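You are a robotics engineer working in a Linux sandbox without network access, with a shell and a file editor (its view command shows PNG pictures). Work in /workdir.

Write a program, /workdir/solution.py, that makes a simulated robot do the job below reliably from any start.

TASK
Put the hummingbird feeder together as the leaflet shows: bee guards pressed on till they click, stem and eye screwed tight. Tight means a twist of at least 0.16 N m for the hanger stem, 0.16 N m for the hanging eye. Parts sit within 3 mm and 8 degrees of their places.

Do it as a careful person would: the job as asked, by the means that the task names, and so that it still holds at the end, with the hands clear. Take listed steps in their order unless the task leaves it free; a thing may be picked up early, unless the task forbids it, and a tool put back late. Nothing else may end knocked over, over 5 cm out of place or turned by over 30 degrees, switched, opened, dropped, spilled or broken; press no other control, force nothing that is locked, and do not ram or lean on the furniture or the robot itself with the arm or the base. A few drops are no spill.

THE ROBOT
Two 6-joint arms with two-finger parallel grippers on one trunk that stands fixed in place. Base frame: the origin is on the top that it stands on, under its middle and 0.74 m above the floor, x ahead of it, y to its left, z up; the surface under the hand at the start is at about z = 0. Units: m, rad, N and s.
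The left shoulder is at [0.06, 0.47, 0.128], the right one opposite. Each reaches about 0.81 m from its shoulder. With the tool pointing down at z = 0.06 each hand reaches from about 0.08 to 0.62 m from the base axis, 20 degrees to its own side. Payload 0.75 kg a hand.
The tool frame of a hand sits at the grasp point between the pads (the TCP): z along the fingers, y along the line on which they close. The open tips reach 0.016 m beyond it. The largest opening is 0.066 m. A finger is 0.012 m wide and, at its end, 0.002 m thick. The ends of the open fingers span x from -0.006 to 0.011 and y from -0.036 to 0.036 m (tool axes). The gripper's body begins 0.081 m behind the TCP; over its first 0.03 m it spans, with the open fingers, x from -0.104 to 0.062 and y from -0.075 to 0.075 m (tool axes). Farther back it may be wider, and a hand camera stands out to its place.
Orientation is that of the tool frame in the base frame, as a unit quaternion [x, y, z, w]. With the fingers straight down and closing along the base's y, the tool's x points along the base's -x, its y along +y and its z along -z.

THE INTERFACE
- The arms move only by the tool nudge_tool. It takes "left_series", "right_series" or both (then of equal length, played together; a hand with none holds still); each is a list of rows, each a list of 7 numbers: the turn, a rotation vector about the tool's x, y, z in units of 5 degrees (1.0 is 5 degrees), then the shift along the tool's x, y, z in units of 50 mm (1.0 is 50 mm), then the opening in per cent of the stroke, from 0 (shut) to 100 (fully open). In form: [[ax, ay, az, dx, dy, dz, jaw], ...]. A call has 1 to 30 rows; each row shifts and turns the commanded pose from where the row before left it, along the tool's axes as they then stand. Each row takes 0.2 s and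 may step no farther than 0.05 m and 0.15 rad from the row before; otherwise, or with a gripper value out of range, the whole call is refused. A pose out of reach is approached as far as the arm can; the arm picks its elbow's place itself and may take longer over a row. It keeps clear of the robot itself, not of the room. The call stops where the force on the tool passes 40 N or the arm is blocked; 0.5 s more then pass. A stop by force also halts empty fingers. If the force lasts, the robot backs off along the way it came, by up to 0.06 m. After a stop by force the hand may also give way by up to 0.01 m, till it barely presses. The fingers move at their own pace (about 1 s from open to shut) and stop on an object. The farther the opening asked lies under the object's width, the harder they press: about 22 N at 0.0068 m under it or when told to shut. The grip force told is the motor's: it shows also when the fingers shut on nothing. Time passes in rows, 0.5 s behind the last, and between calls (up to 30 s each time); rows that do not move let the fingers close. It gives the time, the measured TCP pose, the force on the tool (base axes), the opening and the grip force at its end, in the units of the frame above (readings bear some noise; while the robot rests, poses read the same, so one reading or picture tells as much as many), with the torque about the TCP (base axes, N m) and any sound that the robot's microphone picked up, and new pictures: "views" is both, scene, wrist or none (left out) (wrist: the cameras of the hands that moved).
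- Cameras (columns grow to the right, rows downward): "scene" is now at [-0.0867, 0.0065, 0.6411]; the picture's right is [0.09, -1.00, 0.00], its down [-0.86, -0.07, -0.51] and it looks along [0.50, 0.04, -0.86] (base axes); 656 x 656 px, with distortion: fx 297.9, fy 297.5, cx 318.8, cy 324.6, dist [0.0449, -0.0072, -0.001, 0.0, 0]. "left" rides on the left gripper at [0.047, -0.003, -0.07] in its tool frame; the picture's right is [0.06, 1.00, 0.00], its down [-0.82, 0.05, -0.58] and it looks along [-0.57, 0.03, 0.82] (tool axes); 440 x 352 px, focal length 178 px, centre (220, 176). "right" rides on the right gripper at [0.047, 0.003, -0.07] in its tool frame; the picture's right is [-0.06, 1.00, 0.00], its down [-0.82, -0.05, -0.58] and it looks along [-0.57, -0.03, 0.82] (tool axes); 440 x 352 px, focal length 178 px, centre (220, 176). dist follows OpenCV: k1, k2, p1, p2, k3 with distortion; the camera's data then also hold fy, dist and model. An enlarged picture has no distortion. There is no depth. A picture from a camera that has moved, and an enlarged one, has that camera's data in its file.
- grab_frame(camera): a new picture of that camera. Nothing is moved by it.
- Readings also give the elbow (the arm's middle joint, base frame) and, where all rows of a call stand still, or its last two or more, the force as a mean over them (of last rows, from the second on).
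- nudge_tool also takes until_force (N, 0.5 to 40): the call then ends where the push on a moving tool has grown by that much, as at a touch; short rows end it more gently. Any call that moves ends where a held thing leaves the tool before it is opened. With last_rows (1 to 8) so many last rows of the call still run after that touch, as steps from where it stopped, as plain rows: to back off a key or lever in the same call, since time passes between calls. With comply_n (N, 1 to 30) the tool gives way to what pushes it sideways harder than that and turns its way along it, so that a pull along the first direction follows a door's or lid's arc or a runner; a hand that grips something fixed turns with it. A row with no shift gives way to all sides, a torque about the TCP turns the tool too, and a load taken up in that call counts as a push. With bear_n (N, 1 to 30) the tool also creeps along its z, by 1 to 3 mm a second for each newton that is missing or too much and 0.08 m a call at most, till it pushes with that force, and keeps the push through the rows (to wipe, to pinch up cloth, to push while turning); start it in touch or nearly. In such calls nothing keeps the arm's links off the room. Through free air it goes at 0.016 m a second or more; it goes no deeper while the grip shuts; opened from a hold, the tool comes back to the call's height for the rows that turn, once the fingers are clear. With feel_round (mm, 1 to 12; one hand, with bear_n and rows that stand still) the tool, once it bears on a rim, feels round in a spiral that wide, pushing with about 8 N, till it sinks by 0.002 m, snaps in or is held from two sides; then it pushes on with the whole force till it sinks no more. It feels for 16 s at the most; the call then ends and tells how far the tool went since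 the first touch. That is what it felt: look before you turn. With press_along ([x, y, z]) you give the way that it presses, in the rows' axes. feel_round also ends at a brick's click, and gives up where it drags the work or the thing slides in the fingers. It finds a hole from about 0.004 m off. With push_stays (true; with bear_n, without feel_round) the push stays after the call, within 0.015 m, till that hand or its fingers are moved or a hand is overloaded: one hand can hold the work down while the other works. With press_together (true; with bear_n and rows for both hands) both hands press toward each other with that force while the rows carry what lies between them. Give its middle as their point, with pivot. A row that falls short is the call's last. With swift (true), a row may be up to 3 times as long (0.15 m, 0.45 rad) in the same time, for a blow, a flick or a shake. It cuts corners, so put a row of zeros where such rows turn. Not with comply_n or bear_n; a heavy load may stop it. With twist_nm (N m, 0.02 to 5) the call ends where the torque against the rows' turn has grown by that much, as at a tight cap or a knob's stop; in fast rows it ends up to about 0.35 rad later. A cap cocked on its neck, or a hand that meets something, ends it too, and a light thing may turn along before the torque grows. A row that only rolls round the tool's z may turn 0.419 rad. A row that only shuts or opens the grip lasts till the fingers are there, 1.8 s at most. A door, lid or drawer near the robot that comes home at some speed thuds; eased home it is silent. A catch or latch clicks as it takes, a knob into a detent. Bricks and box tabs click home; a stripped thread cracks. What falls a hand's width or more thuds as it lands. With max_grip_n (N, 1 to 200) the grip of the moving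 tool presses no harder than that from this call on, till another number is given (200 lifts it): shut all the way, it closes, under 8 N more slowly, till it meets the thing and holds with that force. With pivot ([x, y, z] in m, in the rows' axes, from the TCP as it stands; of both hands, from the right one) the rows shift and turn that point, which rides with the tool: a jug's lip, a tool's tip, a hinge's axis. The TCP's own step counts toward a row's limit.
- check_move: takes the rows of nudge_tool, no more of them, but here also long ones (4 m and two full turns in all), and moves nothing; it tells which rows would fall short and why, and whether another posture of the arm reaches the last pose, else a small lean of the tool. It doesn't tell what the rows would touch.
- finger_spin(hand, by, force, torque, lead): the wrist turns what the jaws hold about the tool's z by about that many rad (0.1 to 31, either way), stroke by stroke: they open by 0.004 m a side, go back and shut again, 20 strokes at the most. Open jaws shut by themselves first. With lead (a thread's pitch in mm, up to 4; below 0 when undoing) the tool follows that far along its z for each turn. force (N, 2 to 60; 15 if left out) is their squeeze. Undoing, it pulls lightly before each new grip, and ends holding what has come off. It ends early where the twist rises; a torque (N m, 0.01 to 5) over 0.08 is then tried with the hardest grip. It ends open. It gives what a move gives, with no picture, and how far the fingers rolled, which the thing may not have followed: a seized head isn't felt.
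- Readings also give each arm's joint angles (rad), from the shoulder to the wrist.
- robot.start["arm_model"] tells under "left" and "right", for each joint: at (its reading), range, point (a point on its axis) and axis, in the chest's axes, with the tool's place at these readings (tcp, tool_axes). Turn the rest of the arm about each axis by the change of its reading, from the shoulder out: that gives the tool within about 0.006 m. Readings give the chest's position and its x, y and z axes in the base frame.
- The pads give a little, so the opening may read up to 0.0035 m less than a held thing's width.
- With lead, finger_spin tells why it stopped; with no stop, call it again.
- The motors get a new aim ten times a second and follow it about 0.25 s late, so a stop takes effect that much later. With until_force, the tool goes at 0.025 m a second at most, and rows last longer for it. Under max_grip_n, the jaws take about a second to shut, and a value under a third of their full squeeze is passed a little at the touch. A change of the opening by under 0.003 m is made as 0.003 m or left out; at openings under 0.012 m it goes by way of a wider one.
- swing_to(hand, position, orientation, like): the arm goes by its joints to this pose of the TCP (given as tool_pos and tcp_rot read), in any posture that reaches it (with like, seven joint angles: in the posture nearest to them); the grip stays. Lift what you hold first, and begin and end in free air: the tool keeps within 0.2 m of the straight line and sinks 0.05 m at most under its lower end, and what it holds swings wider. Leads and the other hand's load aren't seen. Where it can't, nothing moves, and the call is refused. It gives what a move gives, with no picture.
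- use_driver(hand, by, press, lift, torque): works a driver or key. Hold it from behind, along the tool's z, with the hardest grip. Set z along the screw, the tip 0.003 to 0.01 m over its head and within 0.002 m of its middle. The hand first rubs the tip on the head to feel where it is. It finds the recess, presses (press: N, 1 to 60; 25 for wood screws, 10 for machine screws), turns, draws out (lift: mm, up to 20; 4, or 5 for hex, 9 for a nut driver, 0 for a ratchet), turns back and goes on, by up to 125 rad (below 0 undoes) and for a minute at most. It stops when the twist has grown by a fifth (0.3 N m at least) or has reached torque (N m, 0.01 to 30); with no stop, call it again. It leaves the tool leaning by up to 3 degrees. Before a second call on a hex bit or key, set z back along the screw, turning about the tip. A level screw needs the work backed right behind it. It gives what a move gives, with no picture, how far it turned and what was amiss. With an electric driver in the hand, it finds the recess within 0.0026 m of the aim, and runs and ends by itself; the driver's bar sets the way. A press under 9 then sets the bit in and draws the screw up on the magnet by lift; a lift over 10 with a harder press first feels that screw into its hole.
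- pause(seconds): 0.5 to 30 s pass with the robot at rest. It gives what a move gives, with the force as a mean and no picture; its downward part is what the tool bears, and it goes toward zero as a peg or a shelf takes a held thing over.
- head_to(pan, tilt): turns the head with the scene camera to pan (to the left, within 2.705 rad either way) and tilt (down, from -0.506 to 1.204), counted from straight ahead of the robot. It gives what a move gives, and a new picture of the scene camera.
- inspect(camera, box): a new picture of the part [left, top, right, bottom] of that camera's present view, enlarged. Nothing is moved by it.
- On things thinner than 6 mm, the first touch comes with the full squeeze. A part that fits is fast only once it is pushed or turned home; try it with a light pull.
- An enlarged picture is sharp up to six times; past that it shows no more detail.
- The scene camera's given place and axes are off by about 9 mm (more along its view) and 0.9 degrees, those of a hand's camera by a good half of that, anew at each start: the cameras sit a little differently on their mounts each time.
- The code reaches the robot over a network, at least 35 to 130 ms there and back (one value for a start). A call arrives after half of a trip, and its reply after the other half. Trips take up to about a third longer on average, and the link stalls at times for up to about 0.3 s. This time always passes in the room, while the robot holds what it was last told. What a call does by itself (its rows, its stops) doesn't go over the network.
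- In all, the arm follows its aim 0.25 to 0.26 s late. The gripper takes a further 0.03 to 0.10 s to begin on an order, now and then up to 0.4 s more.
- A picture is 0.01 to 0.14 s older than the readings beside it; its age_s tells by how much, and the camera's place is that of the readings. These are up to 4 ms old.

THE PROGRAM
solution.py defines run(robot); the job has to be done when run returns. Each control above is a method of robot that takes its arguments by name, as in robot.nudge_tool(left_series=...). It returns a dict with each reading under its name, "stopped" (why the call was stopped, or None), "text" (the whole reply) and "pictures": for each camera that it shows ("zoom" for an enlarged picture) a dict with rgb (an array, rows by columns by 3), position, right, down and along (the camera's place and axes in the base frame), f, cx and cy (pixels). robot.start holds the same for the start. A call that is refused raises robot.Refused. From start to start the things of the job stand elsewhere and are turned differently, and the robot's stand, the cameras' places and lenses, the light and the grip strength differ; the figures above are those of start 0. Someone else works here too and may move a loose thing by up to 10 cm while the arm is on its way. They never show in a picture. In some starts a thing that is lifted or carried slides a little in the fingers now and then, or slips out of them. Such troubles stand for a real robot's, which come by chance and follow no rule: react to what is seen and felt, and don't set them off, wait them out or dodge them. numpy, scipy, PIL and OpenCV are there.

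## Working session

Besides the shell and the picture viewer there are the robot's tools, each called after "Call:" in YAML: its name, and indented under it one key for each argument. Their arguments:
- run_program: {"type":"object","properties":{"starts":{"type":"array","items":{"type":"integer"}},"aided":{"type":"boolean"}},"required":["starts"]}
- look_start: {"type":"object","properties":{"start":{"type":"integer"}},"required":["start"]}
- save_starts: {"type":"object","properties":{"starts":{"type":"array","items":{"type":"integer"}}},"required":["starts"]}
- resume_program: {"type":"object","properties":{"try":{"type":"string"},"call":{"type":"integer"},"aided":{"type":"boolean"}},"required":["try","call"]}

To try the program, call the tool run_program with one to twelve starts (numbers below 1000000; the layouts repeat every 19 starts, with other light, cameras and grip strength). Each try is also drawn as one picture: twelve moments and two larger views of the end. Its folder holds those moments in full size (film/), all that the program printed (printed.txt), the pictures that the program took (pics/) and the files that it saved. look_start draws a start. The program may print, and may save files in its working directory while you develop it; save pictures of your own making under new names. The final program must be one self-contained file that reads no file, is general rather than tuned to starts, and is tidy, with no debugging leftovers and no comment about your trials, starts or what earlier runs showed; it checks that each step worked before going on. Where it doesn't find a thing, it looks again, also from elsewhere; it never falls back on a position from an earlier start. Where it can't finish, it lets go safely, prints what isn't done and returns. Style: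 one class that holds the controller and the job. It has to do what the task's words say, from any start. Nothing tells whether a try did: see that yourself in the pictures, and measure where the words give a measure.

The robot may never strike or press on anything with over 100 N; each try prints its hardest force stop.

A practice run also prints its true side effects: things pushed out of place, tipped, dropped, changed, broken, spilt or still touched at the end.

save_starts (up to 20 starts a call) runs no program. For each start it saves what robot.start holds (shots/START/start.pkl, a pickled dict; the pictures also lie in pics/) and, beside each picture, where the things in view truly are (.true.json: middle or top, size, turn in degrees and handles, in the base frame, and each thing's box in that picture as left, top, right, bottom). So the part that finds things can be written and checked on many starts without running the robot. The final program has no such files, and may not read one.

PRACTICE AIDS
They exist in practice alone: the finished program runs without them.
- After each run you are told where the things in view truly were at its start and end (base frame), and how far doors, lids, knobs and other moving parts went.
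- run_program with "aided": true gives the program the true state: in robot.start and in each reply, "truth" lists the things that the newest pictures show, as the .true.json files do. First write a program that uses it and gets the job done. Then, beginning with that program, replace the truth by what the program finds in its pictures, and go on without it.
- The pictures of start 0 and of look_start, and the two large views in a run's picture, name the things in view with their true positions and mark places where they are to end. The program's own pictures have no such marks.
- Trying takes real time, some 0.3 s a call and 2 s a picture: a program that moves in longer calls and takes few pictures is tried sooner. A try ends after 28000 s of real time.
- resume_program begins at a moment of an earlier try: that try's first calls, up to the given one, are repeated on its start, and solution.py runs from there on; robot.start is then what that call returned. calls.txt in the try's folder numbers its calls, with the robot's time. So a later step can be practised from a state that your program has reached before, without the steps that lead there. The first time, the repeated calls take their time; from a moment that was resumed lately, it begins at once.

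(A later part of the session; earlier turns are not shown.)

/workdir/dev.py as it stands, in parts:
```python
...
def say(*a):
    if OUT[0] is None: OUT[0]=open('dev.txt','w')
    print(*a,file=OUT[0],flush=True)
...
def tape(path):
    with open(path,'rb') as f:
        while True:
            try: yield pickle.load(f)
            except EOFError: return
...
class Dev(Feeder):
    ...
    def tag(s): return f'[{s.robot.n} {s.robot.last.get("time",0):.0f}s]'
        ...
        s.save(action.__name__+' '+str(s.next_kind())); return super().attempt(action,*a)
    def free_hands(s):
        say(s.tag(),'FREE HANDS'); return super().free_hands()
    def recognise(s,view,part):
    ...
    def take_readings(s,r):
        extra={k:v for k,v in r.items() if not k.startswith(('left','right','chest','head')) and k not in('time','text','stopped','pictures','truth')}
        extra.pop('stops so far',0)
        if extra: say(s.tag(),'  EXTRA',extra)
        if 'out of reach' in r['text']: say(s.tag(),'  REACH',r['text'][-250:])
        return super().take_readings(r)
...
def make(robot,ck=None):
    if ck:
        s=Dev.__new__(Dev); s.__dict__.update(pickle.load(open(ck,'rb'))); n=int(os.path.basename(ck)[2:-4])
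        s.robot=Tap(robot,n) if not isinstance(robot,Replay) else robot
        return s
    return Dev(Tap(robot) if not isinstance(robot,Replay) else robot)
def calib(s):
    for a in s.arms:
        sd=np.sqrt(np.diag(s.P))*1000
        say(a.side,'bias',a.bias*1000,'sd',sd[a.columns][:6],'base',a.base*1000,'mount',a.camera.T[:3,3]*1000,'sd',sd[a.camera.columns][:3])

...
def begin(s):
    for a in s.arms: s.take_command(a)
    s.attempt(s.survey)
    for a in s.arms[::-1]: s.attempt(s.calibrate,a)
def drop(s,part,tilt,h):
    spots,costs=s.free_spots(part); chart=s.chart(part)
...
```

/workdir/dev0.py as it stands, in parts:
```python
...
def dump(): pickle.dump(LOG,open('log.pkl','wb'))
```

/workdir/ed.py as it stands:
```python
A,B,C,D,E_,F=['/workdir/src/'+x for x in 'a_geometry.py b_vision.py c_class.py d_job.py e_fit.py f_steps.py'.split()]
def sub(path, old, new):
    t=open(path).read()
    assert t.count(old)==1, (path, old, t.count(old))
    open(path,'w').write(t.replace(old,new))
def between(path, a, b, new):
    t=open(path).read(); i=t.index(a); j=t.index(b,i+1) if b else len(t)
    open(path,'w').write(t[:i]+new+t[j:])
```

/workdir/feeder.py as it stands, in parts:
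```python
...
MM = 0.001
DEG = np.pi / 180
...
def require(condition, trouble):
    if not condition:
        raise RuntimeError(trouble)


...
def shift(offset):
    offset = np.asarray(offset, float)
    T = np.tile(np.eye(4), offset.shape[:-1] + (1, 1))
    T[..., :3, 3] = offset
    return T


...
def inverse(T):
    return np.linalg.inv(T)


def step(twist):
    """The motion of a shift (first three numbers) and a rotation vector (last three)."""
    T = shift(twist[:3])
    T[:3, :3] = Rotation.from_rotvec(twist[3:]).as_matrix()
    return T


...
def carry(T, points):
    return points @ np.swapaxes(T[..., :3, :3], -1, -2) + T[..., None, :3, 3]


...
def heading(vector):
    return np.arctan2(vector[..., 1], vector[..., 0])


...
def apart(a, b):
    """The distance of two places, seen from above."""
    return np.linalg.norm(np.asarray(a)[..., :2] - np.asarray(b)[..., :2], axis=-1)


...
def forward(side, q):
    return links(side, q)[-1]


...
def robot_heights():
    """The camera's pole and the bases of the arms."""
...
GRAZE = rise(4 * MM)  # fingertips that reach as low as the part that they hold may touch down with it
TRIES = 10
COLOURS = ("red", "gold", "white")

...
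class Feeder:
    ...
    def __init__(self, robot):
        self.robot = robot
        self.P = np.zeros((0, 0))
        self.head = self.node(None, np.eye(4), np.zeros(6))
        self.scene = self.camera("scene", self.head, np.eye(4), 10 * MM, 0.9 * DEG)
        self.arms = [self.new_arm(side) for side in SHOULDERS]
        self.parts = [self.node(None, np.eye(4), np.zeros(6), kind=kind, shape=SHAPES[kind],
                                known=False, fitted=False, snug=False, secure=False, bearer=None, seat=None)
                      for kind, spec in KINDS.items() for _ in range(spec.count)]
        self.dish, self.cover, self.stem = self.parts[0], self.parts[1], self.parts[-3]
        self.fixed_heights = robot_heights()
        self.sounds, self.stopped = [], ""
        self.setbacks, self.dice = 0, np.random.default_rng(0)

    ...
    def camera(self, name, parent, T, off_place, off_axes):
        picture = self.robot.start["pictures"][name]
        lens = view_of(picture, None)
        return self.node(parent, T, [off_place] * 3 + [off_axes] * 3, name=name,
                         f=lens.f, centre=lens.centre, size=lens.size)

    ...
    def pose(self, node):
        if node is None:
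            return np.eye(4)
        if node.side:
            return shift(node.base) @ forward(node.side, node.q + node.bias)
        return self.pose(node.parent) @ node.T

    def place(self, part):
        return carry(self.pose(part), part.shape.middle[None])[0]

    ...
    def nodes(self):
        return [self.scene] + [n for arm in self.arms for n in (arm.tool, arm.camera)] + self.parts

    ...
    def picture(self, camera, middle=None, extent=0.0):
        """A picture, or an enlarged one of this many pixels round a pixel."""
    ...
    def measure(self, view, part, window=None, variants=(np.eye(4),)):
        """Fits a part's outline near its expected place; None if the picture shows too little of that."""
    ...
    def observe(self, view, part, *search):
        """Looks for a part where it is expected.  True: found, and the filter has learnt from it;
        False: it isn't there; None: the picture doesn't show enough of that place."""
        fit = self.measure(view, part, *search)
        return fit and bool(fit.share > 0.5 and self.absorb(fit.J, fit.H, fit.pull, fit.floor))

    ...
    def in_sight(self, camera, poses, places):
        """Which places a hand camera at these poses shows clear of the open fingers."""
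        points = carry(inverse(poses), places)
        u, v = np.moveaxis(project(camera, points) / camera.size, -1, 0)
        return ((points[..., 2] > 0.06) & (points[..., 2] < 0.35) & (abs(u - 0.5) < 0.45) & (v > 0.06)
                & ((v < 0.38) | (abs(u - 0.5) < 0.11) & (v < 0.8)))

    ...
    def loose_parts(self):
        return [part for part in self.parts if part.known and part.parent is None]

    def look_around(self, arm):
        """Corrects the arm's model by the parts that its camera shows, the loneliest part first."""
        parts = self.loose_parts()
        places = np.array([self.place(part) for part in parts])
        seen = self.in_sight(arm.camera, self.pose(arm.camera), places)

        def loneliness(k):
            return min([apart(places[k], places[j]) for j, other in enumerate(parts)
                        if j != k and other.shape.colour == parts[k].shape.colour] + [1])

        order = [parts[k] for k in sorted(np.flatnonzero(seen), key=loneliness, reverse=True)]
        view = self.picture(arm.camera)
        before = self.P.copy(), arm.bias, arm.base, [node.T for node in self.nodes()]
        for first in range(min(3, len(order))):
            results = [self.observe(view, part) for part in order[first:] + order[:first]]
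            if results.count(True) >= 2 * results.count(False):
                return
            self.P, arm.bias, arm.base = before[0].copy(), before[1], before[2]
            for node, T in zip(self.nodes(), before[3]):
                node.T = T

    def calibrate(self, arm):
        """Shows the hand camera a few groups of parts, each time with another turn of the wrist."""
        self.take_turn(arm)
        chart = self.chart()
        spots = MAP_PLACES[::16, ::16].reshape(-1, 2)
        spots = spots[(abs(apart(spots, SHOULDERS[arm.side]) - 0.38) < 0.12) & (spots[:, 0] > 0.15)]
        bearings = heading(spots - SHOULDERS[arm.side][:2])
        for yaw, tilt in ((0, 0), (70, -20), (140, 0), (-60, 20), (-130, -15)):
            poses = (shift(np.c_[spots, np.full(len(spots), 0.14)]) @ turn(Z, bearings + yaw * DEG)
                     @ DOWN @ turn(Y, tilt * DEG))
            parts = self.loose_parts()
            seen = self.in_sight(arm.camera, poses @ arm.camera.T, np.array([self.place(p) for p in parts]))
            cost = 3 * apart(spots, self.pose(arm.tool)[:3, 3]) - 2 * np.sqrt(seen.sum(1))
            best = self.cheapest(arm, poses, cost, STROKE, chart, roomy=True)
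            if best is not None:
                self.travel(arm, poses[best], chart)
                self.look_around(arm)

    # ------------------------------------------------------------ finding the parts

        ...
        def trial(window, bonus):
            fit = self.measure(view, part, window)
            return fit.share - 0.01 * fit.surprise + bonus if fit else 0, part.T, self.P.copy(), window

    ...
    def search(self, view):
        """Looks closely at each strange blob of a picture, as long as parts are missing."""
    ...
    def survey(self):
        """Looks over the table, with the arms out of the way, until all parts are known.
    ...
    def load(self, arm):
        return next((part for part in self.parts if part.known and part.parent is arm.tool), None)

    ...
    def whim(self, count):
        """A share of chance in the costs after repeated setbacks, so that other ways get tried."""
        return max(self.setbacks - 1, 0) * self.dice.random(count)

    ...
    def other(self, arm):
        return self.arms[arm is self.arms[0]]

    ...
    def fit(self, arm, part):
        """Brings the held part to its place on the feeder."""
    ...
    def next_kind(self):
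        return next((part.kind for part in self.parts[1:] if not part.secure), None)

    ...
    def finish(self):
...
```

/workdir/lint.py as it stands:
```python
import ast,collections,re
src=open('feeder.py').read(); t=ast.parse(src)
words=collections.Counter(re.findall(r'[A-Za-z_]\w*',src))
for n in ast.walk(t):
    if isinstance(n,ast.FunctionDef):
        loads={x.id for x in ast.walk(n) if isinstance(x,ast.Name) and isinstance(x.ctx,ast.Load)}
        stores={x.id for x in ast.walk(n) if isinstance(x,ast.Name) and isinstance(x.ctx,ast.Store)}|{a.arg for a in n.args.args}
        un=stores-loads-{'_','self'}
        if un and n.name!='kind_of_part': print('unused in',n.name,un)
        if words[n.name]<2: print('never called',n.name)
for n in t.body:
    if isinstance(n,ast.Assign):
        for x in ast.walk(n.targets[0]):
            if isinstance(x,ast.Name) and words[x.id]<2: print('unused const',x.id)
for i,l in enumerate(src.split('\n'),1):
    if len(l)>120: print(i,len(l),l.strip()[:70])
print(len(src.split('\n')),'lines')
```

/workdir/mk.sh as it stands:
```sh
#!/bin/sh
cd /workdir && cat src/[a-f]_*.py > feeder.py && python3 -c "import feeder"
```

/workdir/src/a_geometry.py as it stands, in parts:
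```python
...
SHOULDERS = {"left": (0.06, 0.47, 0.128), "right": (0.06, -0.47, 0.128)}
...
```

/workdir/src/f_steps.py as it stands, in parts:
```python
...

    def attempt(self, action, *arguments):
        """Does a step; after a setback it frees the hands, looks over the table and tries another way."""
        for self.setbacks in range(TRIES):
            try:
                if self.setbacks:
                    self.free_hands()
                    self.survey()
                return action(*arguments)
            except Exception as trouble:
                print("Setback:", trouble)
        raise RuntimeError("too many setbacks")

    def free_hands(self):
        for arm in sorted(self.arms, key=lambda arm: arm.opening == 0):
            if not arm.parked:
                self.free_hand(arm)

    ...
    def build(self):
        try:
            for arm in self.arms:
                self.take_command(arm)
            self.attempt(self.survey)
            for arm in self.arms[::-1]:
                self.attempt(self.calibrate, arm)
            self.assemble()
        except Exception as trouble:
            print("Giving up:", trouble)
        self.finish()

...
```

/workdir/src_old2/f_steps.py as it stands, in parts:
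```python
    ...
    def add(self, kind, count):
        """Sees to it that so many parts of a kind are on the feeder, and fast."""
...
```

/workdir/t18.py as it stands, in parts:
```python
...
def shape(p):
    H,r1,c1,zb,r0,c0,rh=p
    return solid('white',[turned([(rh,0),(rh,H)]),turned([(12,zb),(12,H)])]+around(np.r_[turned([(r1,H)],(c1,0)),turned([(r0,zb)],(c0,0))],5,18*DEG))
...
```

View /workdir/v/a.png

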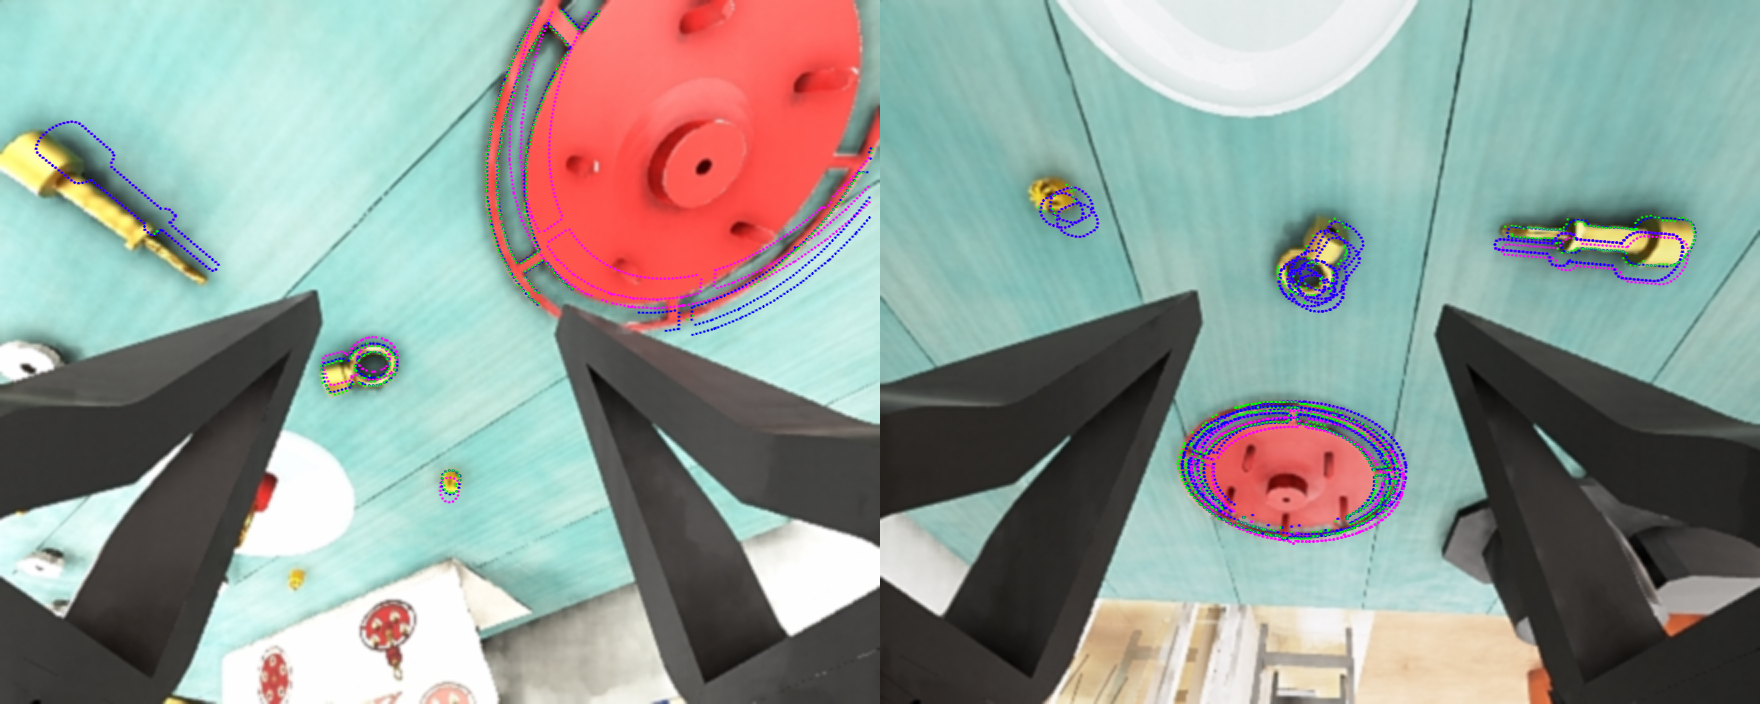

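```bash
cd /workdir && ls runs/*/tape.pkl | wc -l; for d in runs/0{27,29,30,31,33}*; do grep -c "calibrate left" $d/dev.txt; done | tr '\n' ' '; cat src/e_fit.py
```

```text
68
1 1 1 1 1 1 1 1 1 1 1 1 1 1 1 1 1 1 1 1 1 1 1 1 1 1 1 1 1 1 1 1 1 1 1 1 1 1 1 1 1 1 1 1 1 
    # ------------------------------------------------------------ fitting

    def free_seats(self, kind, yaws):
        """The part that bears this kind of part, and its free seats, turned by these angles."""
        spec = KINDS[kind]
        base = next(part for part in self.parts if part.kind == spec.base)
        seats = turn(Z, np.arange(spec.count) * 72 * DEG) @ shift(np.array(spec.seat) * MM)
        for part in self.parts:
            if part.kind == kind and part.fitted:
                seats = seats[apart(seats[:, :3, 3], part.seat[:3, 3]) > 0.02]
        return base, (seats[:, None] @ turn(Z, yaws)).reshape(-1, 4, 4)

    def choose_seat(self, arm, part, chart):
        """Takes the handiest seat for the held part: near the arm, with the cover in the hand camera's view."""
        base, seats = self.free_seats(part.kind, np.arange(-18, 342, 72 if part.kind == "flower" else 15) * DEG)
        spec, poses = KINDS[part.kind], self.pose(base) @ seats @ inverse(part.T)
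        cost = self.effort(arm, poses) + 30 * apart(poses[:, :3, 3], SHOULDERS[arm.side])
        if spec.count > 1:
            cost += 2.5 * abs(wrap(heading(poses[:, :3, 0]) - heading(poses[:, :3, 3] - self.place(base))))
        if spec.threaded:
            cost += 3 * abs(self.joints(arm, poses)[:, 5] + 2.5)
        best = self.cheapest(arm, GRAZE @ poses, cost, arm.width + PLAY, chart, lift=(spec.entry + spec.hover - 4) * MM)
        require(best is not None, f"this arm can't bring the {part.kind} to its place")
        part.bearer, part.seat = base, seats[best]

    def off_seat(self, part):
        """A part's pose as seen from its seat."""
        return inverse(self.pose(part.bearer) @ part.seat) @ self.pose(part)

    def depth(self, part):
        """How far a part has sunk on to its peg or rod."""
        off = self.off_seat(part)[:3, 3]
        return KINDS[part.kind].entry * MM - off[2] if np.hypot(*off[:2]) < 12 * MM else 0

    def tool_at(self, part, height):
        """The tool pose that holds the gripped part so high over its seat."""
        return self.pose(part.bearer) @ part.seat @ rise(height) @ inverse(part.T)

    def take_aim(self, arm, part):
        """Looks at the held part and at the feeder below it."""
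        if part is self.cover:
            view = self.close_up(self.scene, self.cover, self.dish)
            require(self.observe(view, self.cover), "the cover isn't seen in the hand")
            self.dish.known = self.observe(view, self.dish) is not False
            require(self.dish.known, "the dish isn't where it was seen")
            return
        view = self.track_feeder(arm.camera, 1.5 * MM, 3 * DEG)
        self.loosen(part, SLIDE)
        require(self.look_at_load(arm, view if part is self.stem else None), f"the {part.kind} isn't seen in the hand")
        if part is self.stem:
            self.loosen(self.dish, self.on_table(self.dish, self.pose(self.dish), 0.8 * MM, 0))
            self.observe(self.close_up(arm.camera, self.dish), self.dish)
        elif part.bearer is self.stem:
            rod = Record(**{**vars(self.stem), "shape": SHAPES["tip" if part.kind == "eye" else "stem"]})
            self.observe(self.close_up(arm.camera, rod, margin=6 * MM), rod)

    def enter(self, arm, part, pecks):
        """Lowers the held part on to its peg or rod by the shoulder alone, which keeps it in line.
        Where it comes to stand on the tip, it is lifted and tried a little to the side."""
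        entry = KINDS[part.kind].entry * MM
        k = np.arange(6 * pecks)
        goals = shift(0.7 * MM * np.sqrt(k)[:, None] * turn(Z, 2.4 * k)[:, :3, 0]) @ self.tool_at(part, entry)
        for _ in range(pecks):
            self.settle(arm, rise(3.5 * MM) @ goals[0], 1.0 * MM, 2 * MM)
            down = np.eye(6)[1] * (self.depth(part) - 6 * MM) / levers(arm.side, arm.q)[1, 2]
            self.follow(arm, arm.q + np.linspace(0, 1, 4)[1:, None] * down)
            if MM < self.depth(part) < ENTERED:
                self.push(arm, 6)
            if self.depth(part) > ENTERED:
                return True
            goals = goals[1:][apart(goals[1:, :3, 3], self.pose(arm.tool)[:3, 3]) > 1.2 * MM]
        return False

    def fit(self, arm, part):
        """Brings the held part to its place on the feeder."""
        spec, chart = KINDS[part.kind], self.chart()
        self.choose_seat(arm, part, chart)
        hover = (spec.entry + spec.hover) * MM
        if part is self.cover:
            aside = np.array(SHOULDERS[arm.side]) - self.place(self.dish)
            self.travel(arm, shift(0.15 * aside / np.linalg.norm(aside) * [1, 1, 0]) @ self.tool_at(part, hover), chart)
            self.loosen(part, SLIDE)
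            self.look_at_load(arm)
            self.loosen(self.dish, self.on_table(self.dish, self.pose(self.dish), 1.5 * MM, 0))
            self.take_aim(arm, part)
        self.travel(arm, self.tool_at(part, hover), chart)
        self.sounds = []
        for pecks in PECKS:
            self.take_aim(arm, part)
            part.fitted = self.enter(arm, part, pecks) and (spec.threaded or self.sink(arm, part))
            if part.fitted:
                break
            self.glide(arm, self.tool_at(part, hover), pace=0.5)
        require(part.fitted, f"the {part.kind} doesn't go on")
        if spec.threaded:
            self.quick_stroke(arm, part, ROLLS[-1])
        else:
            if part.kind == "guard":
                self.push(arm, 15)
                self.push(arm, 0)
                part.secure = "snap" in self.sounds
            self.leave_on_seat(arm, part)
        self.glide(arm, rise(self.lift_for(part)) @ self.pose(arm.tool), pace=0.6)
        if part is self.cover:
            self.track_feeder(arm.camera, 1 * MM, 1 * DEG)
        else:
            seated = self.looks_seated(self.picture(arm.camera), part)
            require(seated is not False, f"the {part.kind} isn't on its seat")

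    def sink(self, arm, part):
        """Lowers a part that is on its peg or rod.  True if it gets down to its seat, a guard to its catch."""
        self.glide(arm, self.tool_at(part, -2.5 * MM), pace=0.35)
        limit = (4.5 if part.kind == "guard" else 2.5) * MM
        if self.off_seat(part)[2, 3] > limit:
            self.push(arm, 6)
        return self.off_seat(part)[2, 3] < limit

    def count_as_seated(self, part):
        spin = heading(self.off_seat(part)[:3, 0])
        self.assume(part, part.bearer, part.seat @ turn(Z, spin), [0.5 * MM, 0.5 * MM, 0.3 * MM, 0, 0, 2 * DEG])
        part.fitted, part.secure = True, part.secure or part.kind in ("cover", "flower", "moat")
        if part is self.cover:  # from now on the cover is what shows where the feeder is
            self.attach(part, None)
            self.attach(self.dish, part)
            self.dish.shape = SHAPES["stud"]

    def leave_on_seat(self, arm, part):
        self.count_as_seated(part)
        wide = 2 * np.hypot(*part.shape.points.T[:2]).max() + 14 * MM
        self.let_go(arm, wide if KINDS[part.kind].threaded else arm.width + PLAY)

    def hover(self, arm, part, T):
        """Takes a hand over a tool pose at a fitted part, looks at the feeder and gives the pose anew."""
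        hold = inverse(self.pose(part)) @ T
        self.take_turn(arm)
        arm.opening = STROKE
        self.travel(arm, rise(self.lift_for(part)) @ T, self.chart())
        self.track_feeder(arm.camera, 1.5 * MM, 3 * DEG)
        return self.pose(part) @ hold

    def slide_feeder(self, places, spin=0.0):
        """Draws the feeder by its topmost part to the first of these places that is in reach, and turns it."""
        top = [part for part in self.parts if part.fitted and KINDS[part.kind].count == 1][-1]
        (poses, width), chart, lift = grasps(top.kind, self.pose(top)), self.chart(top), self.lift_for(top)
        for place, arm in product(places, sorted(self.arms, key=lambda arm: arm.parked)):
            way = shift(place * [1, 1, 0]) @ turn(Z, spin) @ shift(self.place(self.cover) * [-1, -1, 0])
            starts, ends = self.joints(arm, np.array([poses, rise(lift + 0.01) @ way @ poses]))
            possible = reachable(arm.side, ends) & (abs(ends - starts)[:, 5] < np.pi)
            cost = np.where(possible, self.effort(arm, poses), np.inf)
            best = self.cheapest(arm, poses, cost, width + PLAY, chart, lift=lift)
            if best is not None:
                return self.drag(arm, top, poses[best], way)
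        raise RuntimeError("the feeder can't be moved")

    def drag(self, arm, top, grasp, way):
        self.settle(arm, rise(2 * MM) @ self.hover(arm, top, grasp), 1.5 * MM, 1.5 * MM)
        self.set_jaw(arm, 0)
        before = self.pose(arm.tool)
        self.glide(arm, way @ before, pace=0.3)
        self.cover.T = shift((self.pose(arm.tool) - way @ before)[:3, 3] * [1, 1, 0]) @ way @ self.cover.T
        self.let_go(arm, STROKE)
        self.withdraw(arm)
        self.track_feeder(arm.camera, 3 * MM, 15 * DEG)

    def press_home(self, guard):
        """Presses on a guard's top until it clicks."""
        top, chart = self.pose(guard) @ rise(guard.shape.top), self.chart(guard)
        poses = top @ turn(Z, np.arange(24) * 15 * DEG) @ DOWN @ shift([-PAD_X, 0, -TIP_Z])
        arm = min(self.arms, key=lambda arm: apart(SHOULDERS[arm.side], self.place(guard)))
        cost = abs(wrap(heading(poses[:, :3, 0]) - heading(self.place(guard) - self.place(self.cover))))
        best = self.cheapest(arm, poses, cost, STROKE, chart, lift=self.lift_for(guard))
        require(best is not None, "a guard is out of reach")
        home = self.hover(arm, guard, poses[best])
        self.set_jaw(arm, 6 * MM)
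        self.settle(arm, rise(3 * MM) @ home, 1 * MM, 2 * MM)
        self.glide(arm, rise(-3 * MM) @ home, pace=0.3)
        self.sounds = []
        for force in (14, 20, 26):
            if "snap" not in self.sounds:
                self.push(arm, force)
        self.push(arm, 0)
        guard.secure = "snap" in self.sounds or abs((self.pose(arm.tool) - home)[2, 3]) < 2.5 * MM
        self.glide(arm, rise(0.03) @ self.pose(arm.tool), pace=0.6)
        require(guard.secure, "a guard doesn't click")

    # ------------------------------------------------------------ screwing

    def stroke(self, arm, part, end, stride, twist):
        """Turns the gripped screw clockwise up to a reading of the wrist, and lets it go.
        Gives whether it met this twist on the way, and how far the feeder turned along."""
        angles = np.arange(stride, max(end - arm.q[5], 2 * stride), stride)[:30]
        self.send(arm, arm.aim + np.outer(angles, np.eye(6)[5]), twist_nm=twist)
        felt, before = bool(self.stopped), self.cover.T
        self.cover.T = shift((self.place(part) - self.place(self.cover)) * [1, 1, 0]) @ before
        self.track_feeder(arm.camera, 3 * MM, 30 * DEG)
        self.leave_on_seat(arm, part)
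        return felt, abs(gap(before, self.cover.T)[5])

    def regrip(self, arm, part, rolls):
        """Takes a screw anew, with the wrist as far back as this range of rolls allows."""
        if part.kind == "eye":  # the fingers have to pass its ring
            self.loosen(part, [0.3 * MM] * 3 + [0, 0, 45 * DEG])
            view = self.close_up(arm.camera, part, margin=6 * MM)
            self.observe(view, part, 2 * MM, turn(Z, np.arange(-9, 9) * 10 * DEG))
        poses, width = grasps(part.kind, rise(1.5 * MM) @ self.pose(part))
        q = self.joints(arm, poses)
        best = np.where(q[:, 5] > rolls[0], q[:, 5], np.inf).argmin()
        self.send(arm, [np.r_[arm.aim[:5], q[best, 5]]])
        self.grip(arm, part, poses[best], width)

    def quick_stroke(self, arm, part, end):
        """One stroke on the gripped screw.  True if it has come to its seat, where the feeder turns along."""
        self.push(arm, 2)
        felt, along = self.stroke(arm, part, end, 0.3, SEATED_TWIST)
        return felt or along > 12 * DEG

    def run_down(self, arm, part, rolls):
        for _ in range(16):
            self.regrip(arm, part, rolls)
            if self.quick_stroke(arm, part, rolls[-1]):
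                return
        raise RuntimeError(f"the {part.kind} doesn't come to its seat")

    def footholds(self, helper):
        """Tool poses with the fingertips on the cover, on either side of a flower, the handiest first."""
        skews = np.array([0, -10, 10]) * DEG
        pegs = turn(Z, np.arange(5) * 72 * DEG) @ shift([PEG_CIRCLE * MM, 0, DECK * MM])
        holds = turn(Z, skews) @ shift([6 * MM, 0, 0]) @ turn(Y, 52 * DEG) @ DOWN @ shift([2 * MM, 0, -TIP_Z])
        poses, shoulder = (self.pose(self.cover) @ pegs[:, None] @ holds).reshape(-1, 4, 4), SHOULDERS[helper.side]
        handiest = heading(shoulder - self.place(self.cover)) - np.sign(shoulder[1]) * 55 * DEG
        cost = abs(wrap(heading(-poses[:, :3, 2]) - handiest)) + 1.2 * np.tile(abs(skews), 5)
        cost += 5 * np.maximum(0.55 - self.joints(helper, poses)[:, 4], 0)
        chart, starts = self.chart(), self.joints(helper, rise(0.01) @ poses @ rise(-0.07))
        cost[~(reachable(helper.side, starts) & self.is_clear(helper, starts, STROKE, chart, True))] = np.inf
        return poses[list(self.feasible(helper, rise(6 * MM) @ poses, cost, STROKE, chart, lift=0.02))]

    def teamwork(self, arm, grasp):
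        """A foothold for the other hand, and the rolls at which the hand at this grasp keeps clear of it; or None."""
        tools = grasp @ turn(Z, ROLLS - self.joints(arm, grasp)[5])
        for T in self.footholds(self.other(arm)):
            clear = np.array([cdist(carry(tool, GRIPPER_BODY), carry(T, GRIPPER_BODY)).min() > 0.014 for tool in tools])
            runs = np.split(np.arange(len(ROLLS)), np.flatnonzero(np.diff(clear)) + 1)
            run = max(runs, key=lambda run: clear[run].sum())
            if clear[run].sum() > 8:
                return T, ROLLS[run]
        return None

    def steady(self, helper, arm):
        """Holds the feeder down with the helper.  Gives the rolls that this leaves to the other hand."""
        plan = self.teamwork(arm, self.pose(arm.tool))
        require(plan, "the other hand can't hold the feeder")
        T, rolls = plan
        self.send(arm, [np.r_[arm.aim[:5], rolls[0]]])
        helper.opening = STROKE
        self.travel(helper, rise(0.01) @ T @ rise(-0.07), self.chart())
        self.glide(helper, rise(0.008) @ T, pace=0.6)
        self.glide(helper, rise(-0.004) @ T, pace=0.3)
        self.push(helper, 12)
        self.confirm(helper, T, 8 * MM)
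        return rolls

    def screw_tight(self, part):
        """Runs a screw down to its seat, then tightens it while the other hand holds the feeder."""
        choices = [(arm, grasp) for _, arm, grasp in self.choices(part, [0], self.chart(part))
                   if self.teamwork(arm, grasp)]
        if not choices:
            for neighbour in self.loose_parts():
                if not neighbour.secure:
                    self.relay(neighbour)
        require(choices, f"the hands have no room to tighten the {part.kind}")
        arm, grasp = choices[0]
        helper = self.other(arm)
        self.glide(arm, rise(4 * MM) @ self.hover(arm, part, grasp), pace=0.7)
        if not part.snug:
            self.run_down(arm, part, ROLLS)
        part.snug = True
        rolls = self.steady(helper, arm)
        self.track_feeder(arm.camera, 2 * MM, 3 * DEG)
        for twist in TIGHT_TWISTS:
            self.regrip(arm, part, rolls)
            part.secure = self.stroke(arm, part, rolls[-1], 0.05, twist)[0]
            if part.secure:
                break
            self.run_down(arm, part, rolls)
        self.withdraw(helper)
        self.track_feeder(arm.camera, 3 * MM, 5 * DEG)
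        self.withdraw(arm)
        part.snug = part.secure
        require(part.secure, f"the {part.kind} doesn't get tight")
```

```bash
cd /workdir && mkdir -p scratch/calib && cat > t32.py <<'E'
"""extract calibration views"""
from dev import *
import glob,re
for d in sorted(glob.glob('runs/0[23]*')):
    if not os.path.exists(d+'/tape.pkl') or d<'runs/027': continue
    t=open(d+'/dev.txt').read()
    a=re.search(r'\[(\d+) \d+s\] calibrate right',t); b=re.search(r'\[(\d+) \d+s\] advance',t)
    if not a or not b: continue
    a,b=int(a[1]),int(b[1]); ev=[]; start=None
    for name,kw,r,n in tape(d+'/tape.pkl'):
        if name=='start': start=r
        if n>b: break
        if n>a and isinstance(r,dict): ev.append((name,kw,r))
    pickle.dump((pickle.load(open(f'{d}/ck{a}.pkl','rb')),ev),open('scratch/calib/'+os.path.basename(d)+'.pkl','wb'))
E
python3 t32.py; ls scratch/calib | wc -l; du -sh scratch/calib
cat > t33.py <<'E'
"""stress test of the calibration: python3 t33.py part nparts draws [scale]"""
from dev import *
import glob,copy
class Fake:
    def grab_frame(s,camera): return s.r
def calibrate(state,ev,start=None,cls=Feeder):
    s=cls.__new__(cls); s.__dict__.update(copy.deepcopy(state)); s.robot=Fake(); s.log=[]
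    if start:
        for a,(b,base,T) in zip(s.arms,start): a.bias,a.base,a.camera.T=b,base,T
    views=[]
    for name,kw,r in ev:
        if name=='grab_frame':
            s.robot.r=r; arm=s.arms[kw['camera']=='right']; s.log.append(s.look_around(arm)); views.append((arm.side,arm.q))
        elif 'left_tool_pos' in r: s.take_readings(r)
    return s,views
def cams(s,views):
    out=[]
    for side,q in views:
        a=s.arms[side=='right']; T=shift(a.base)@forward(side,q+a.bias); out.append((T,T@a.camera.T))
    return out
if __name__=='__main__':
    part,n,draws=map(int,sys.argv[1:4]); scale=float(sys.argv[4]) if len(sys.argv)>4 else 1
    bad=tot=0; t0=time.process_time()
    for f in sorted(glob.glob('scratch/calib/*.pkl'))[part::n]:
        state,ev=pickle.load(open(f,'rb')); rng=np.random.default_rng(int(f[14:17])*1000+int(f[23:-4]))
        ref,views=calibrate(state,ev)
        for _ in range(2): ref,views=calibrate(state,ev,[(a.bias,a.base,a.camera.T) for a in ref.arms])
        res=[]
        for k in range(draws):
            start=[(a.bias+scale*rng.normal(size=6)*([0.012]*3+[0.045]*3),a.base+scale*rng.normal(size=3)*[.008,.006,.004],a.camera.T@step(scale*rng.normal(size=6)*([4*MM]*3+[0.5*DEG]*3))) for a in ref.arms]
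            s,_=calibrate(state,ev,start)
            # how well the parts are predicted in each view
            worst={}
            for (side,q),(T1,C1),(T2,C2) in zip(views,cams(ref,views),cams(s,views)):
                for p1,p2 in zip(ref.parts,s.parts):
                    x1=carry(inverse(C1),ref.place(p1)[None])[0]; x2=carry(inverse(C2),s.place(p2)[None])[0]
                    if np.linalg.norm(x1)<0.3: worst[side]=max(worst.get(side,0),np.linalg.norm(x1-x2)*1000)
            res.append('%.1f/%.1f'%(worst['left'],worst['right'])+('!'if max(worst.values())>4 else '')+(str(s.log) if max(worst.values())>4 and s.log[0] is not None else '')); tot+=2; bad+=sum(v>4 for v in worst.values())
        print(f[14:-4],*res,*([np.round(ref.log,2)] if ref.log[0] is not None else []),flush=True)
    print('bad',bad,'of',tot,'time',time.process_time()-t0)
E
(python3 t33.py 0 2 4 > scratch/c0.txt & python3 t33.py 1 2 4 > scratch/c1.txt; wait); cat scratch/c0.txt scratch/c1.txt
```

```text
24
147M	scratch/calib
027_start10 0.5/0.6 1.1/1.1 0.7/1.3 0.7/0.7
027_start25 0.4/0.9 0.5/0.4 2.0/0.9 0.6/0.5
027_start27 1.9/0.6 1.5/0.3 0.3/0.4 0.8/0.2
027_start30 0.9/0.3 0.7/0.7 1.7/0.6 0.6/0.5
027_start33 0.4/0.5 0.8/0.7 0.3/0.2 0.7/0.9
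027_start35 0.4/0.3 0.3/0.3 0.8/0.3 0.4/0.9
029_start10 0.9/0.9 0.9/0.8 1.5/0.9 0.4/0.5
029_start27 2.1/0.7 0.9/0.4 0.7/0.4 0.7/0.9
029_start30 1.3/0.6 1.4/1.1 1.2/0.4 0.7/0.7
029_start34 0.3/0.5 0.6/0.6 0.4/0.9 0.5/0.3
029_start38 1.8/2.1 0.5/0.4 0.6/0.8 2.1/1.1
029_start42 1.3/1.3 0.8/0.3 0.6/0.5 0.7/0.3
bad 0 of 96 time 77.941284289
027_start21 0.8/1.6 0.5/0.4 0.9/0.7 1.6/0.8
027_start26 0.5/0.3 0.7/0.4 0.7/0.3 0.3/0.6
027_start28 0.7/0.8 0.5/1.2 0.5/1.4 0.6/0.9
027_start32 4.6/0.8! 1.6/0.6 2.7/1.0 1.6/0.7
027_start34 1.0/0.7 0.7/0.7 0.5/1.5 0.3/1.0
027_start36 0.5/1.7 0.4/0.3 0.6/1.5 1.2/0.8
029_start21 0.8/0.5 0.3/0.7 0.5/0.4 0.5/0.8
029_start28 0.5/0.5 1.1/0.8 0.5/1.1 0.5/1.2
029_start33 0.5/0.7 1.0/1.1 0.7/0.5 0.6/0.6
029_start37 0.6/1.1 0.3/0.4 0.4/0.4 0.6/0.4
029_start39 0.9/0.6 0.7/0.7 0.3/0.5 0.5/0.5
029_start43 0.9/0.3 0.2/0.5 0.6/0.3 1.7/0.9
bad 1 of 96 time 80.875203515Traceback (most recent call last):
  File "/workdir/t32.py", line 14, in <module>
    pickle.dump((pickle.load(open(f'{d}/ck{a}.pkl','rb')),ev),open('scratch/calib/'+os.path.basename(d)+'.pkl','wb'))
                             ~~~~^^^^^^^^^^^^^^^^^^^^^^^
FileNotFoundError: [Errno 2] No such file or directory: 'runs/030_start37/ck10.pkl'
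```

```bash
cd /workdir && sed -i "s/    a,b=int(a\[1\]),int(b\[1\]); ev=\[\]; start=None/    a,b=int(a[1]),int(b[1]); ev=[]; start=None\n    if not os.path.exists(f'{d}\/ck{a}.pkl') or os.path.exists('scratch\/calib\/'+os.path.basename(d)+'.pkl'): continue/" t32.py && python3 t32.py; ls scratch/calib | wc -l; (python3 t33.py 0 2 8 1.3 > scratch/c0.txt & python3 t33.py 1 2 8 1.3 > scratch/c1.txt; wait); grep -h -E '!|bad|104' scratch/c0.txt scratch/c1.txt
```

```text
37
029_start30 1.0/0.6 2.2/1.8 1.6/0.5 1.1/1.8 2.1/1.5 2.4/1.6 4.3/1.3! 4.1/2.3!
029_start38 2.9/3.4 0.8/0.8 2.5/1.1 3.9/1.5 3.7/6.6! 2.3/4.3! 0.8/1.2 1.0/2.2
029_start42 2.0/2.0 1.2/0.4 0.7/0.7 2.8/0.5 0.7/0.6 1.7/0.9 72.1/21.2! 1.0/1.2
031_start50 1.4/0.8 1.4/0.9 0.8/0.6 0.5/0.6 0.9/1.2 0.7/1.5 7.8/1.4! 1.1/0.6
033_start104 2.0/1.5 2.2/1.0 1.6/1.1 3.9/3.5 2.0/0.8 3.7/0.6 4.2/2.5! 2.6/1.3
bad 8 of 304 time 253.84606928699998
027_start32 4.7/1.2! 1.9/0.8 3.0/1.7 2.4/1.1 4.6/1.6! 2.2/0.9 3.2/1.4 2.9/0.9
027_start36 0.7/4.1! 0.4/0.4 0.7/1.6 1.6/1.6 0.9/0.6 1.5/0.7 0.6/1.0 0.7/0.7
029_start43 1.1/0.5 0.3/0.7 0.8/0.4 4.5/1.2! 1.7/1.6 0.9/0.6 1.2/2.6 1.0/0.4
031_start27 4.3/0.7! 0.9/0.7 1.5/0.5 1.0/0.7 2.0/1.6 0.7/0.7 1.3/0.7 1.0/2.2
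031_start51 2.2/0.8 2.1/0.7 0.9/0.5 1.7/0.7 2.5/0.9 4.3/3.1! 0.8/1.1 1.5/0.3
bad 6 of 288 time 236.25701466400002
```

```bash
cd /workdir && cat > e60.py <<'E'
from ed import *
between(C,'    def look_around(self, arm):','    def calibrate(self, arm):','''    def belief(self):
        return self.P.copy(), [(arm.bias, arm.base) for arm in self.arms], [node.T for node in self.nodes()]

    def believe(self, belief):
        self.P = belief[0].copy()
        for arm, errors in zip(self.arms, belief[1]):
            arm.bias, arm.base = errors
        for node, T in zip(self.nodes(), belief[2]):
            node.T = T

    def look_around(self, arm):
        """Corrects the arm's model by the parts that its camera shows.  As the first fit guides the others,
        several parts take the lead in turn, the loneliest first.  True if model and picture agree in the end."""
        parts = self.loose_parts()
        places = np.array([self.place(part) for part in parts])
        seen = self.in_sight(arm.camera, self.pose(arm.camera), places)

        def loneliness(k):
            return min([apart(places[k], places[j]) for j, other in enumerate(parts)
                        if j != k and other.shape.colour == parts[k].shape.colour] + [1])

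        order = [parts[k] for k in sorted(np.flatnonzero(seen), key=loneliness, reverse=True)]
        view, before = self.picture(arm.camera), self.belief()
        trials = [(AGREEMENT, before)]
        for first in range(min(4, len(order))):
            self.believe(before)
            for part in order[first:] + order[:first]:
                self.observe(view, part)
            fits = filter(None, (self.measure(view, part, 0) for part in order))
            trials.append((np.mean([fit.share * (fit.surprise < 36) for fit in fits] or [0]), self.belief()))
        agreement, best = max(trials, key=lambda trial: trial[0])
        self.believe(best)
        return agreement

''')
sub(C,"TRIES = 10\n","AGREEMENT = 0.6  # the least share of the outlines that a picture has to confirm\nTRIES = 10\n")
E
python3 e60.py && ./mk.sh && (python3 t33.py 0 2 3 1.3 > scratch/c0.txt & python3 t33.py 1 2 3 1.3 > scratch/c1.txt; wait); cat scratch/c0.txt scratch/c1.txt | cut -c1-300
```

```text
Still running in the background as job /tmp/bash_jobs.1000/12d6b954edf9 (pid 10091).
```

```bash
cd /workdir && cat scratch/c0.txt scratch/c1.txt | sed 's/np.float64//g' | cut -c1-260
```

```text
027_start10 0.6/1.5 1.7/1.1 0.6/0.5 [0.91 0.86 0.86 0.92 0.86 0.88 0.91 0.92 0.85 0.78]
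027_start25 0.4/0.7 0.5/0.7 2.3/1.2 [0.85 0.89 0.93 0.99 0.97 0.87 0.99 0.93 0.88 0.84]
027_start27 1.5/0.5 1.2/0.4 0.6/1.0 [0.93 0.9  0.95 0.95 0.93 0.91 0.88 0.86 0.96 0.79]
027_start30 1.4/0.5 0.6/0.7 1.8/1.0 [0.96 0.92 0.87 0.95 0.87 0.88 0.91 0.89 0.95 0.83]
027_start33 1.5/0.8 1.4/0.9 0.9/0.3 [0.9  0.9  0.86 0.97 0.9  0.88 0.91 0.93 0.94 0.86]
027_start35 0.6/0.4 0.3/0.5 1.2/0.3 [0.86 0.9  0.9  0.92 0.9  0.93 0.9  0.91 0.88 0.92]
029_start10 1.3/0.7 0.7/0.7 0.6/1.0 [0.93 0.84 0.88 0.91 0.88 0.95 0.88 0.92 0.92 0.84]
029_start27 2.1/0.6 1.0/0.5 2.2/1.1 [0.94 0.93 0.95 0.94 0.93 0.9  0.88 0.83 0.99 0.85]
029_start30 1.3/0.5 2.1/1.3 1.6/0.7 [0.95 0.91 0.87 0.98 0.93 0.88 0.9  0.9  0.93 0.83]
029_start34 0.6/1.1 0.9/0.4 2.6/10.2![(0.9038115359941985), (0.9051268016785258), 0.6, 0.6, (0.8580343632079989), (0.9254718107978978), (0.8959555081926145), (0.9422222222222223), (0.8856199319694991), (0.8879103605503336)] [0.9  0.92 0.95 0.95 0.92 0.91 0.92 
029_start38 1.5/2.4 1.0/1.1 0.9/1.1 [0.95 0.85 0.91 0.92 0.81 0.98 0.88 0.86 0.88 0.87]
029_start42 2.3/1.9 1.2/0.5 0.5/0.8 [0.96 0.86 0.9  0.95 0.88 0.93 0.93 0.93 0.93 0.82]
031_start10 1.0/0.8 2.1/1.7 0.9/1.1 [0.93 0.89 0.9  0.93 0.89 0.97 0.9  0.9  0.85 0.79]
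031_start37 0.9/0.5 1.0/0.8 0.9/0.4 [0.9  0.88 0.88 0.94 0.83 0.88 0.91 0.92 0.88 0.84]
031_start41 0.9/0.6 0.5/1.3 0.9/1.6 [0.93 0.89 0.9  0.94 0.91 0.94 0.94 0.98 0.94 0.93]
031_start45 1.9/0.8 0.7/0.6 0.7/0.9 [0.9  0.97 0.94 0.94 0.9  0.89 0.95 0.88 0.92 0.94]
031_start50 1.6/0.6 1.4/1.4 1.1/0.7 [0.94 0.9  0.92 0.92 0.84 0.92 0.91 0.87 0.99 0.74]
031_start54 1.4/0.7 1.5/0.9 0.4/0.8 [0.9  0.88 0.9  0.94 0.9  0.89 0.88 0.9  0.94 0.83]
033_start104 0.5/0.8 1.5/0.6 0.9/1.0 [0.91 0.92 0.89 0.92 0.88 0.91 0.88 0.85 0.9  0.92]
bad 1 of 114 time 1011.9401251849999
027_start21 1.1/0.7 0.7/0.5 1.0/1.2 [0.86 0.81 0.86 0.94 0.9  0.91 0.9  0.96 0.94 0.88]
027_start26 0.6/0.4 1.2/0.6 0.8/0.8 [0.88 0.92 0.96 0.97 0.9  0.92 0.95 0.89 0.92 0.9 ]
027_start28 1.0/1.0 1.4/1.4 0.6/0.5 [0.93 0.89 0.87 0.92 0.85 0.91 0.84 0.89 0.82 0.82]
027_start32 1.4/2.7 0.9/0.8 1.7/1.3 [0.93 0.88 0.88 0.96 0.93 0.91 0.91 0.89 0.95 0.84]
027_start34 1.9/0.8 0.6/0.7 0.7/0.9 [0.95 0.93 0.92 0.94 0.91 0.9  0.88 0.96 0.9  0.86]
027_start36 0.6/1.6 0.3/0.4 0.7/1.5 [0.89 0.92 0.95 0.92 0.9  0.93 0.9  0.81 0.89 0.96]
029_start21 0.8/1.9 0.5/1.2 0.7/0.5 [0.95 0.84 0.87 0.96 0.87 0.91 0.93 0.96 0.93 0.89]
029_start28 1.3/0.3 0.8/1.1 0.7/0.5 [0.96 0.92 0.84 0.93 0.86 0.92 0.88 0.88 0.86 0.88]
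029_start33 1.1/1.2 0.8/1.3 1.3/0.8 [0.94 0.86 0.88 0.96 0.9  0.88 0.92 0.91 0.94 0.82]
029_start37 1.2/1.4 0.4/0.9 0.6/0.7 [0.92 0.85 0.9  0.96 0.87 0.9  0.91 0.96 0.88 0.9 ]
029_start39 0.7/0.7 1.0/0.5 1.1/1.0 [0.96 0.92 0.87 0.92 0.94 0.85 0.9  0.95 0.85 0.84]
029_start43 1.2/0.4 0.3/0.6 0.5/0.5 [0.92 0.86 0.87 0.95 0.9  0.89 0.91 0.95 0.94 0.87]
031_start27 4.0/0.6 1.2/0.7 1.3/0.4 [0.93 0.9  0.91 0.97 0.92 0.89 0.92 0.87 0.94 0.7 ]
031_start40 1.1/0.9 1.4/1.4 2.0/1.1 [0.93 0.94 0.92 0.95 0.93 0.93 0.88 0.92 0.95 0.93]
031_start44 1.4/0.8 1.2/0.8 0.6/1.1 [0.93 0.9  0.92 0.98 0.89 0.95 0.94 0.89 0.89 0.92]
031_start47 1.3/0.7 0.9/0.8 3.2/0.7 [0.92 0.9  0.87 0.94 0.87 0.89 0.94 0.87 0.8  0.83]
031_start51 2.4/0.9 2.0/0.5 0.7/0.5 [0.97 0.93 0.91 0.91 0.88 0.94 0.88 0.89 0.96 0.87]
031_start55 1.8/1.3 0.6/0.4 0.8/0.8 [0.91 0.94 0.91 0.97 0.84 0.92 0.85 0.94 0.9  0.89]
bad 0 of 108 time 965.145858341
```

```bash
cd /workdir && cat > e61.py <<'E'
from ed import *
sub(C,"AGREEMENT = 0.6 ","AGREEMENT = 0.66 ")
sub(C,"""        several parts take the lead in turn, the loneliest first.  True if model and picture agree in the end.\"\"\"
""","""        several parts take the lead in turn, the loneliest first.  False if the picture agrees with no outcome.\"\"\"
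""")
sub(C,"""            trials.append((np.mean([fit.share * (fit.surprise < 36) for fit in fits] or [0]), self.belief()))
        agreement, best = max(trials, key=lambda trial: trial[0])
        self.believe(best)
        return agreement
""","""            trials.append((np.mean([fit.share * (fit.surprise < 36) for fit in fits] or [0]), self.belief()))
            if trials[-1][0] > 0.87:
                break
        best = max(trials, key=lambda trial: trial[0])[1]
        self.believe(best)
        return best is not before or not order
""")
sub(C,"""        bearings = heading(spots - SHOULDERS[arm.side][:2])
""","""        bearings, misfits = heading(spots - SHOULDERS[arm.side][:2]), 0
""")
sub(C,"""            cost = 3 * apart(spots, self.pose(arm.tool)[:3, 3]) - 2 * np.sqrt(seen.sum(1))
""","""            cost = 3 * apart(spots, self.pose(arm.tool)[:3, 3]) - 2 * np.sqrt(seen.sum(1)) + self.whim(len(spots))
""")
sub(C,"""                self.look_around(arm)

""","""                misfits += not self.look_around(arm)
        require(misfits < 2, f"the {arm.side} camera doesn't agree with the arm's model")

    def get_bearings(self):
        \"\"\"Starts from the given places of arms and cameras, finds the parts and calibrates both arms on them.\"\"\"
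        self.P, self.scene.T = self.first_doubt.copy(), np.eye(4)
        for arm in self.arms:
            arm.bias, arm.base, arm.camera.T = np.zeros(6), np.zeros(3), arm.mount
        for part in self.loose_parts():
            part.known = part.fitted
        self.survey()
        for arm in self.arms[::-1]:
            self.calibrate(arm)

""")
sub(C,"""        self.fixed_heights = robot_heights()
""","""        self.first_doubt, self.fixed_heights = self.P.copy(), robot_heights()
""")
sub(F,"""            self.attempt(self.survey)
            for arm in self.arms[::-1]:
                self.attempt(self.calibrate, arm)
""","""            self.attempt(self.get_bearings)
""")
sub(F,"""                    self.free_hands()
                    self.survey()
                return action(*arguments)
""","""                    self.free_hands()
                    self.survey()
                return action()
""")
sub(F,"def attempt(self, action, *arguments):","def attempt(self, action):")
E
python3 e61.py; sed -n '/def attempt/,/def free_hands/p' src/f_steps.py
```

```text
    def attempt(self, action):
        """Does a step; after a setback it frees the hands, looks over the table and tries another way."""
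        for self.setbacks in range(TRIES):
            try:
                if self.setbacks:
                    self.free_hands()
                    self.survey()
                return action()
            except Exception as trouble:
                print("Setback:", trouble)
        raise RuntimeError("too many setbacks")

    def free_hands(self):
```

```bash
cd /workdir && cat > e62.py <<'E'
from ed import *
between(F,'    def attempt(self, action):','    def free_hands(self):','''    def attempt(self, action):
        """Does a step; after a setback it frees the hands, looks over the table and tries another way.
        After several, it no longer trusts its calibration."""
        for self.setbacks in range(TRIES):
            self.calibrated &= self.setbacks != TRIES // 2
            try:
                if self.setbacks:
                    self.free_hands()
                if not self.calibrated:
                    self.get_bearings()
                elif self.setbacks:
                    self.survey()
                return action()
            except Exception as trouble:
                print("Setback:", trouble)
        raise RuntimeError("too many setbacks")

''')
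sub(F,"""            self.attempt(self.get_bearings)
""","")
sub(C,"""            self.calibrate(arm)

""","""            self.calibrate(arm)
        self.calibrated = True

""")
sub(C,"self.setbacks, self.dice = 0, np.random.default_rng(0)","self.calibrated, self.setbacks, self.dice = False, 0, np.random.default_rng(0)")
sub(C,"TRIES = 10","TRIES = 11")
sub('dev.py',"""    s.attempt(s.survey)
    for a in s.arms[::-1]: s.attempt(s.calibrate,a)
""","""    s.attempt(lambda:None)
""")
sub('dev.py',"""    def free_hands(s):
""","""    def look_around(s,arm):
        r=super().look_around(arm); say(s.tag(),'look_around',r); return r
    def free_hands(s):
""")
E
python3 e62.py && ./mk.sh && python3 lint.py; cat dry.sh; grep -n "calibrate\|survey" t*.py dry*.py | head -20
cat > solution.py <<'E'
import sys; sys.path.insert(0,'/workdir')
from dev import *
def run(robot):
    s=make(robot); begin(s); calib(s); done=set()
    try:
        while s.next_kind():
            k=s.next_kind()
            if k in ('flower','stem','moat','eye') and k not in done: s.calibrated=False; done.add(k)
            s.attempt(s.advance)
            if k!=s.next_kind(): calib(s)
        s.calibrated=False; s.attempt(s.survey); calib(s)
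    except Exception as e: print(e)
    s.finish()
E
```

```text
never called __init__
1834 lines
#!/bin/sh
cd /workdir; python3 t6.py $1 > o1.txt 2>&1 & python3 t6.py $2 > o2.txt 2>&1; wait; cat o1.txt o2.txt | sed 's/\[Giving up.*//' | cut -c1-${3:-500}
t13.py:24:try: s.assemble() if n>2 else s.attempt(s.survey)
t14.py:1:"""scores of the resting poses at the first survey"""
t14.py:27:        s.attempt(s.survey)
t23.py:7:    s.free_hands(); s.survey(); rest(s); print(n,'%.0fs'%(time.process_time()-t),' '.join(s.log))
t31.py:6:try: s.calibrate(s.arms[0])
t32.py:7:    a=re.search(r'\[(\d+) \d+s\] calibrate right',t); b=re.search(r'\[(\d+) \d+s\] advance',t)
t33.py:6:def calibrate(state,ev,start=None,cls=Feeder):
t33.py:26:        ref,views=calibrate(state,ev)
t33.py:27:        for _ in range(2): ref,views=calibrate(state,ev,[(a.bias,a.base,a.camera.T) for a in ref.arms])
t33.py:31:            s,_=calibrate(state,ev,start)
t6.py:19:    def survey(s):grep: dry*.py: No such file or directory
```

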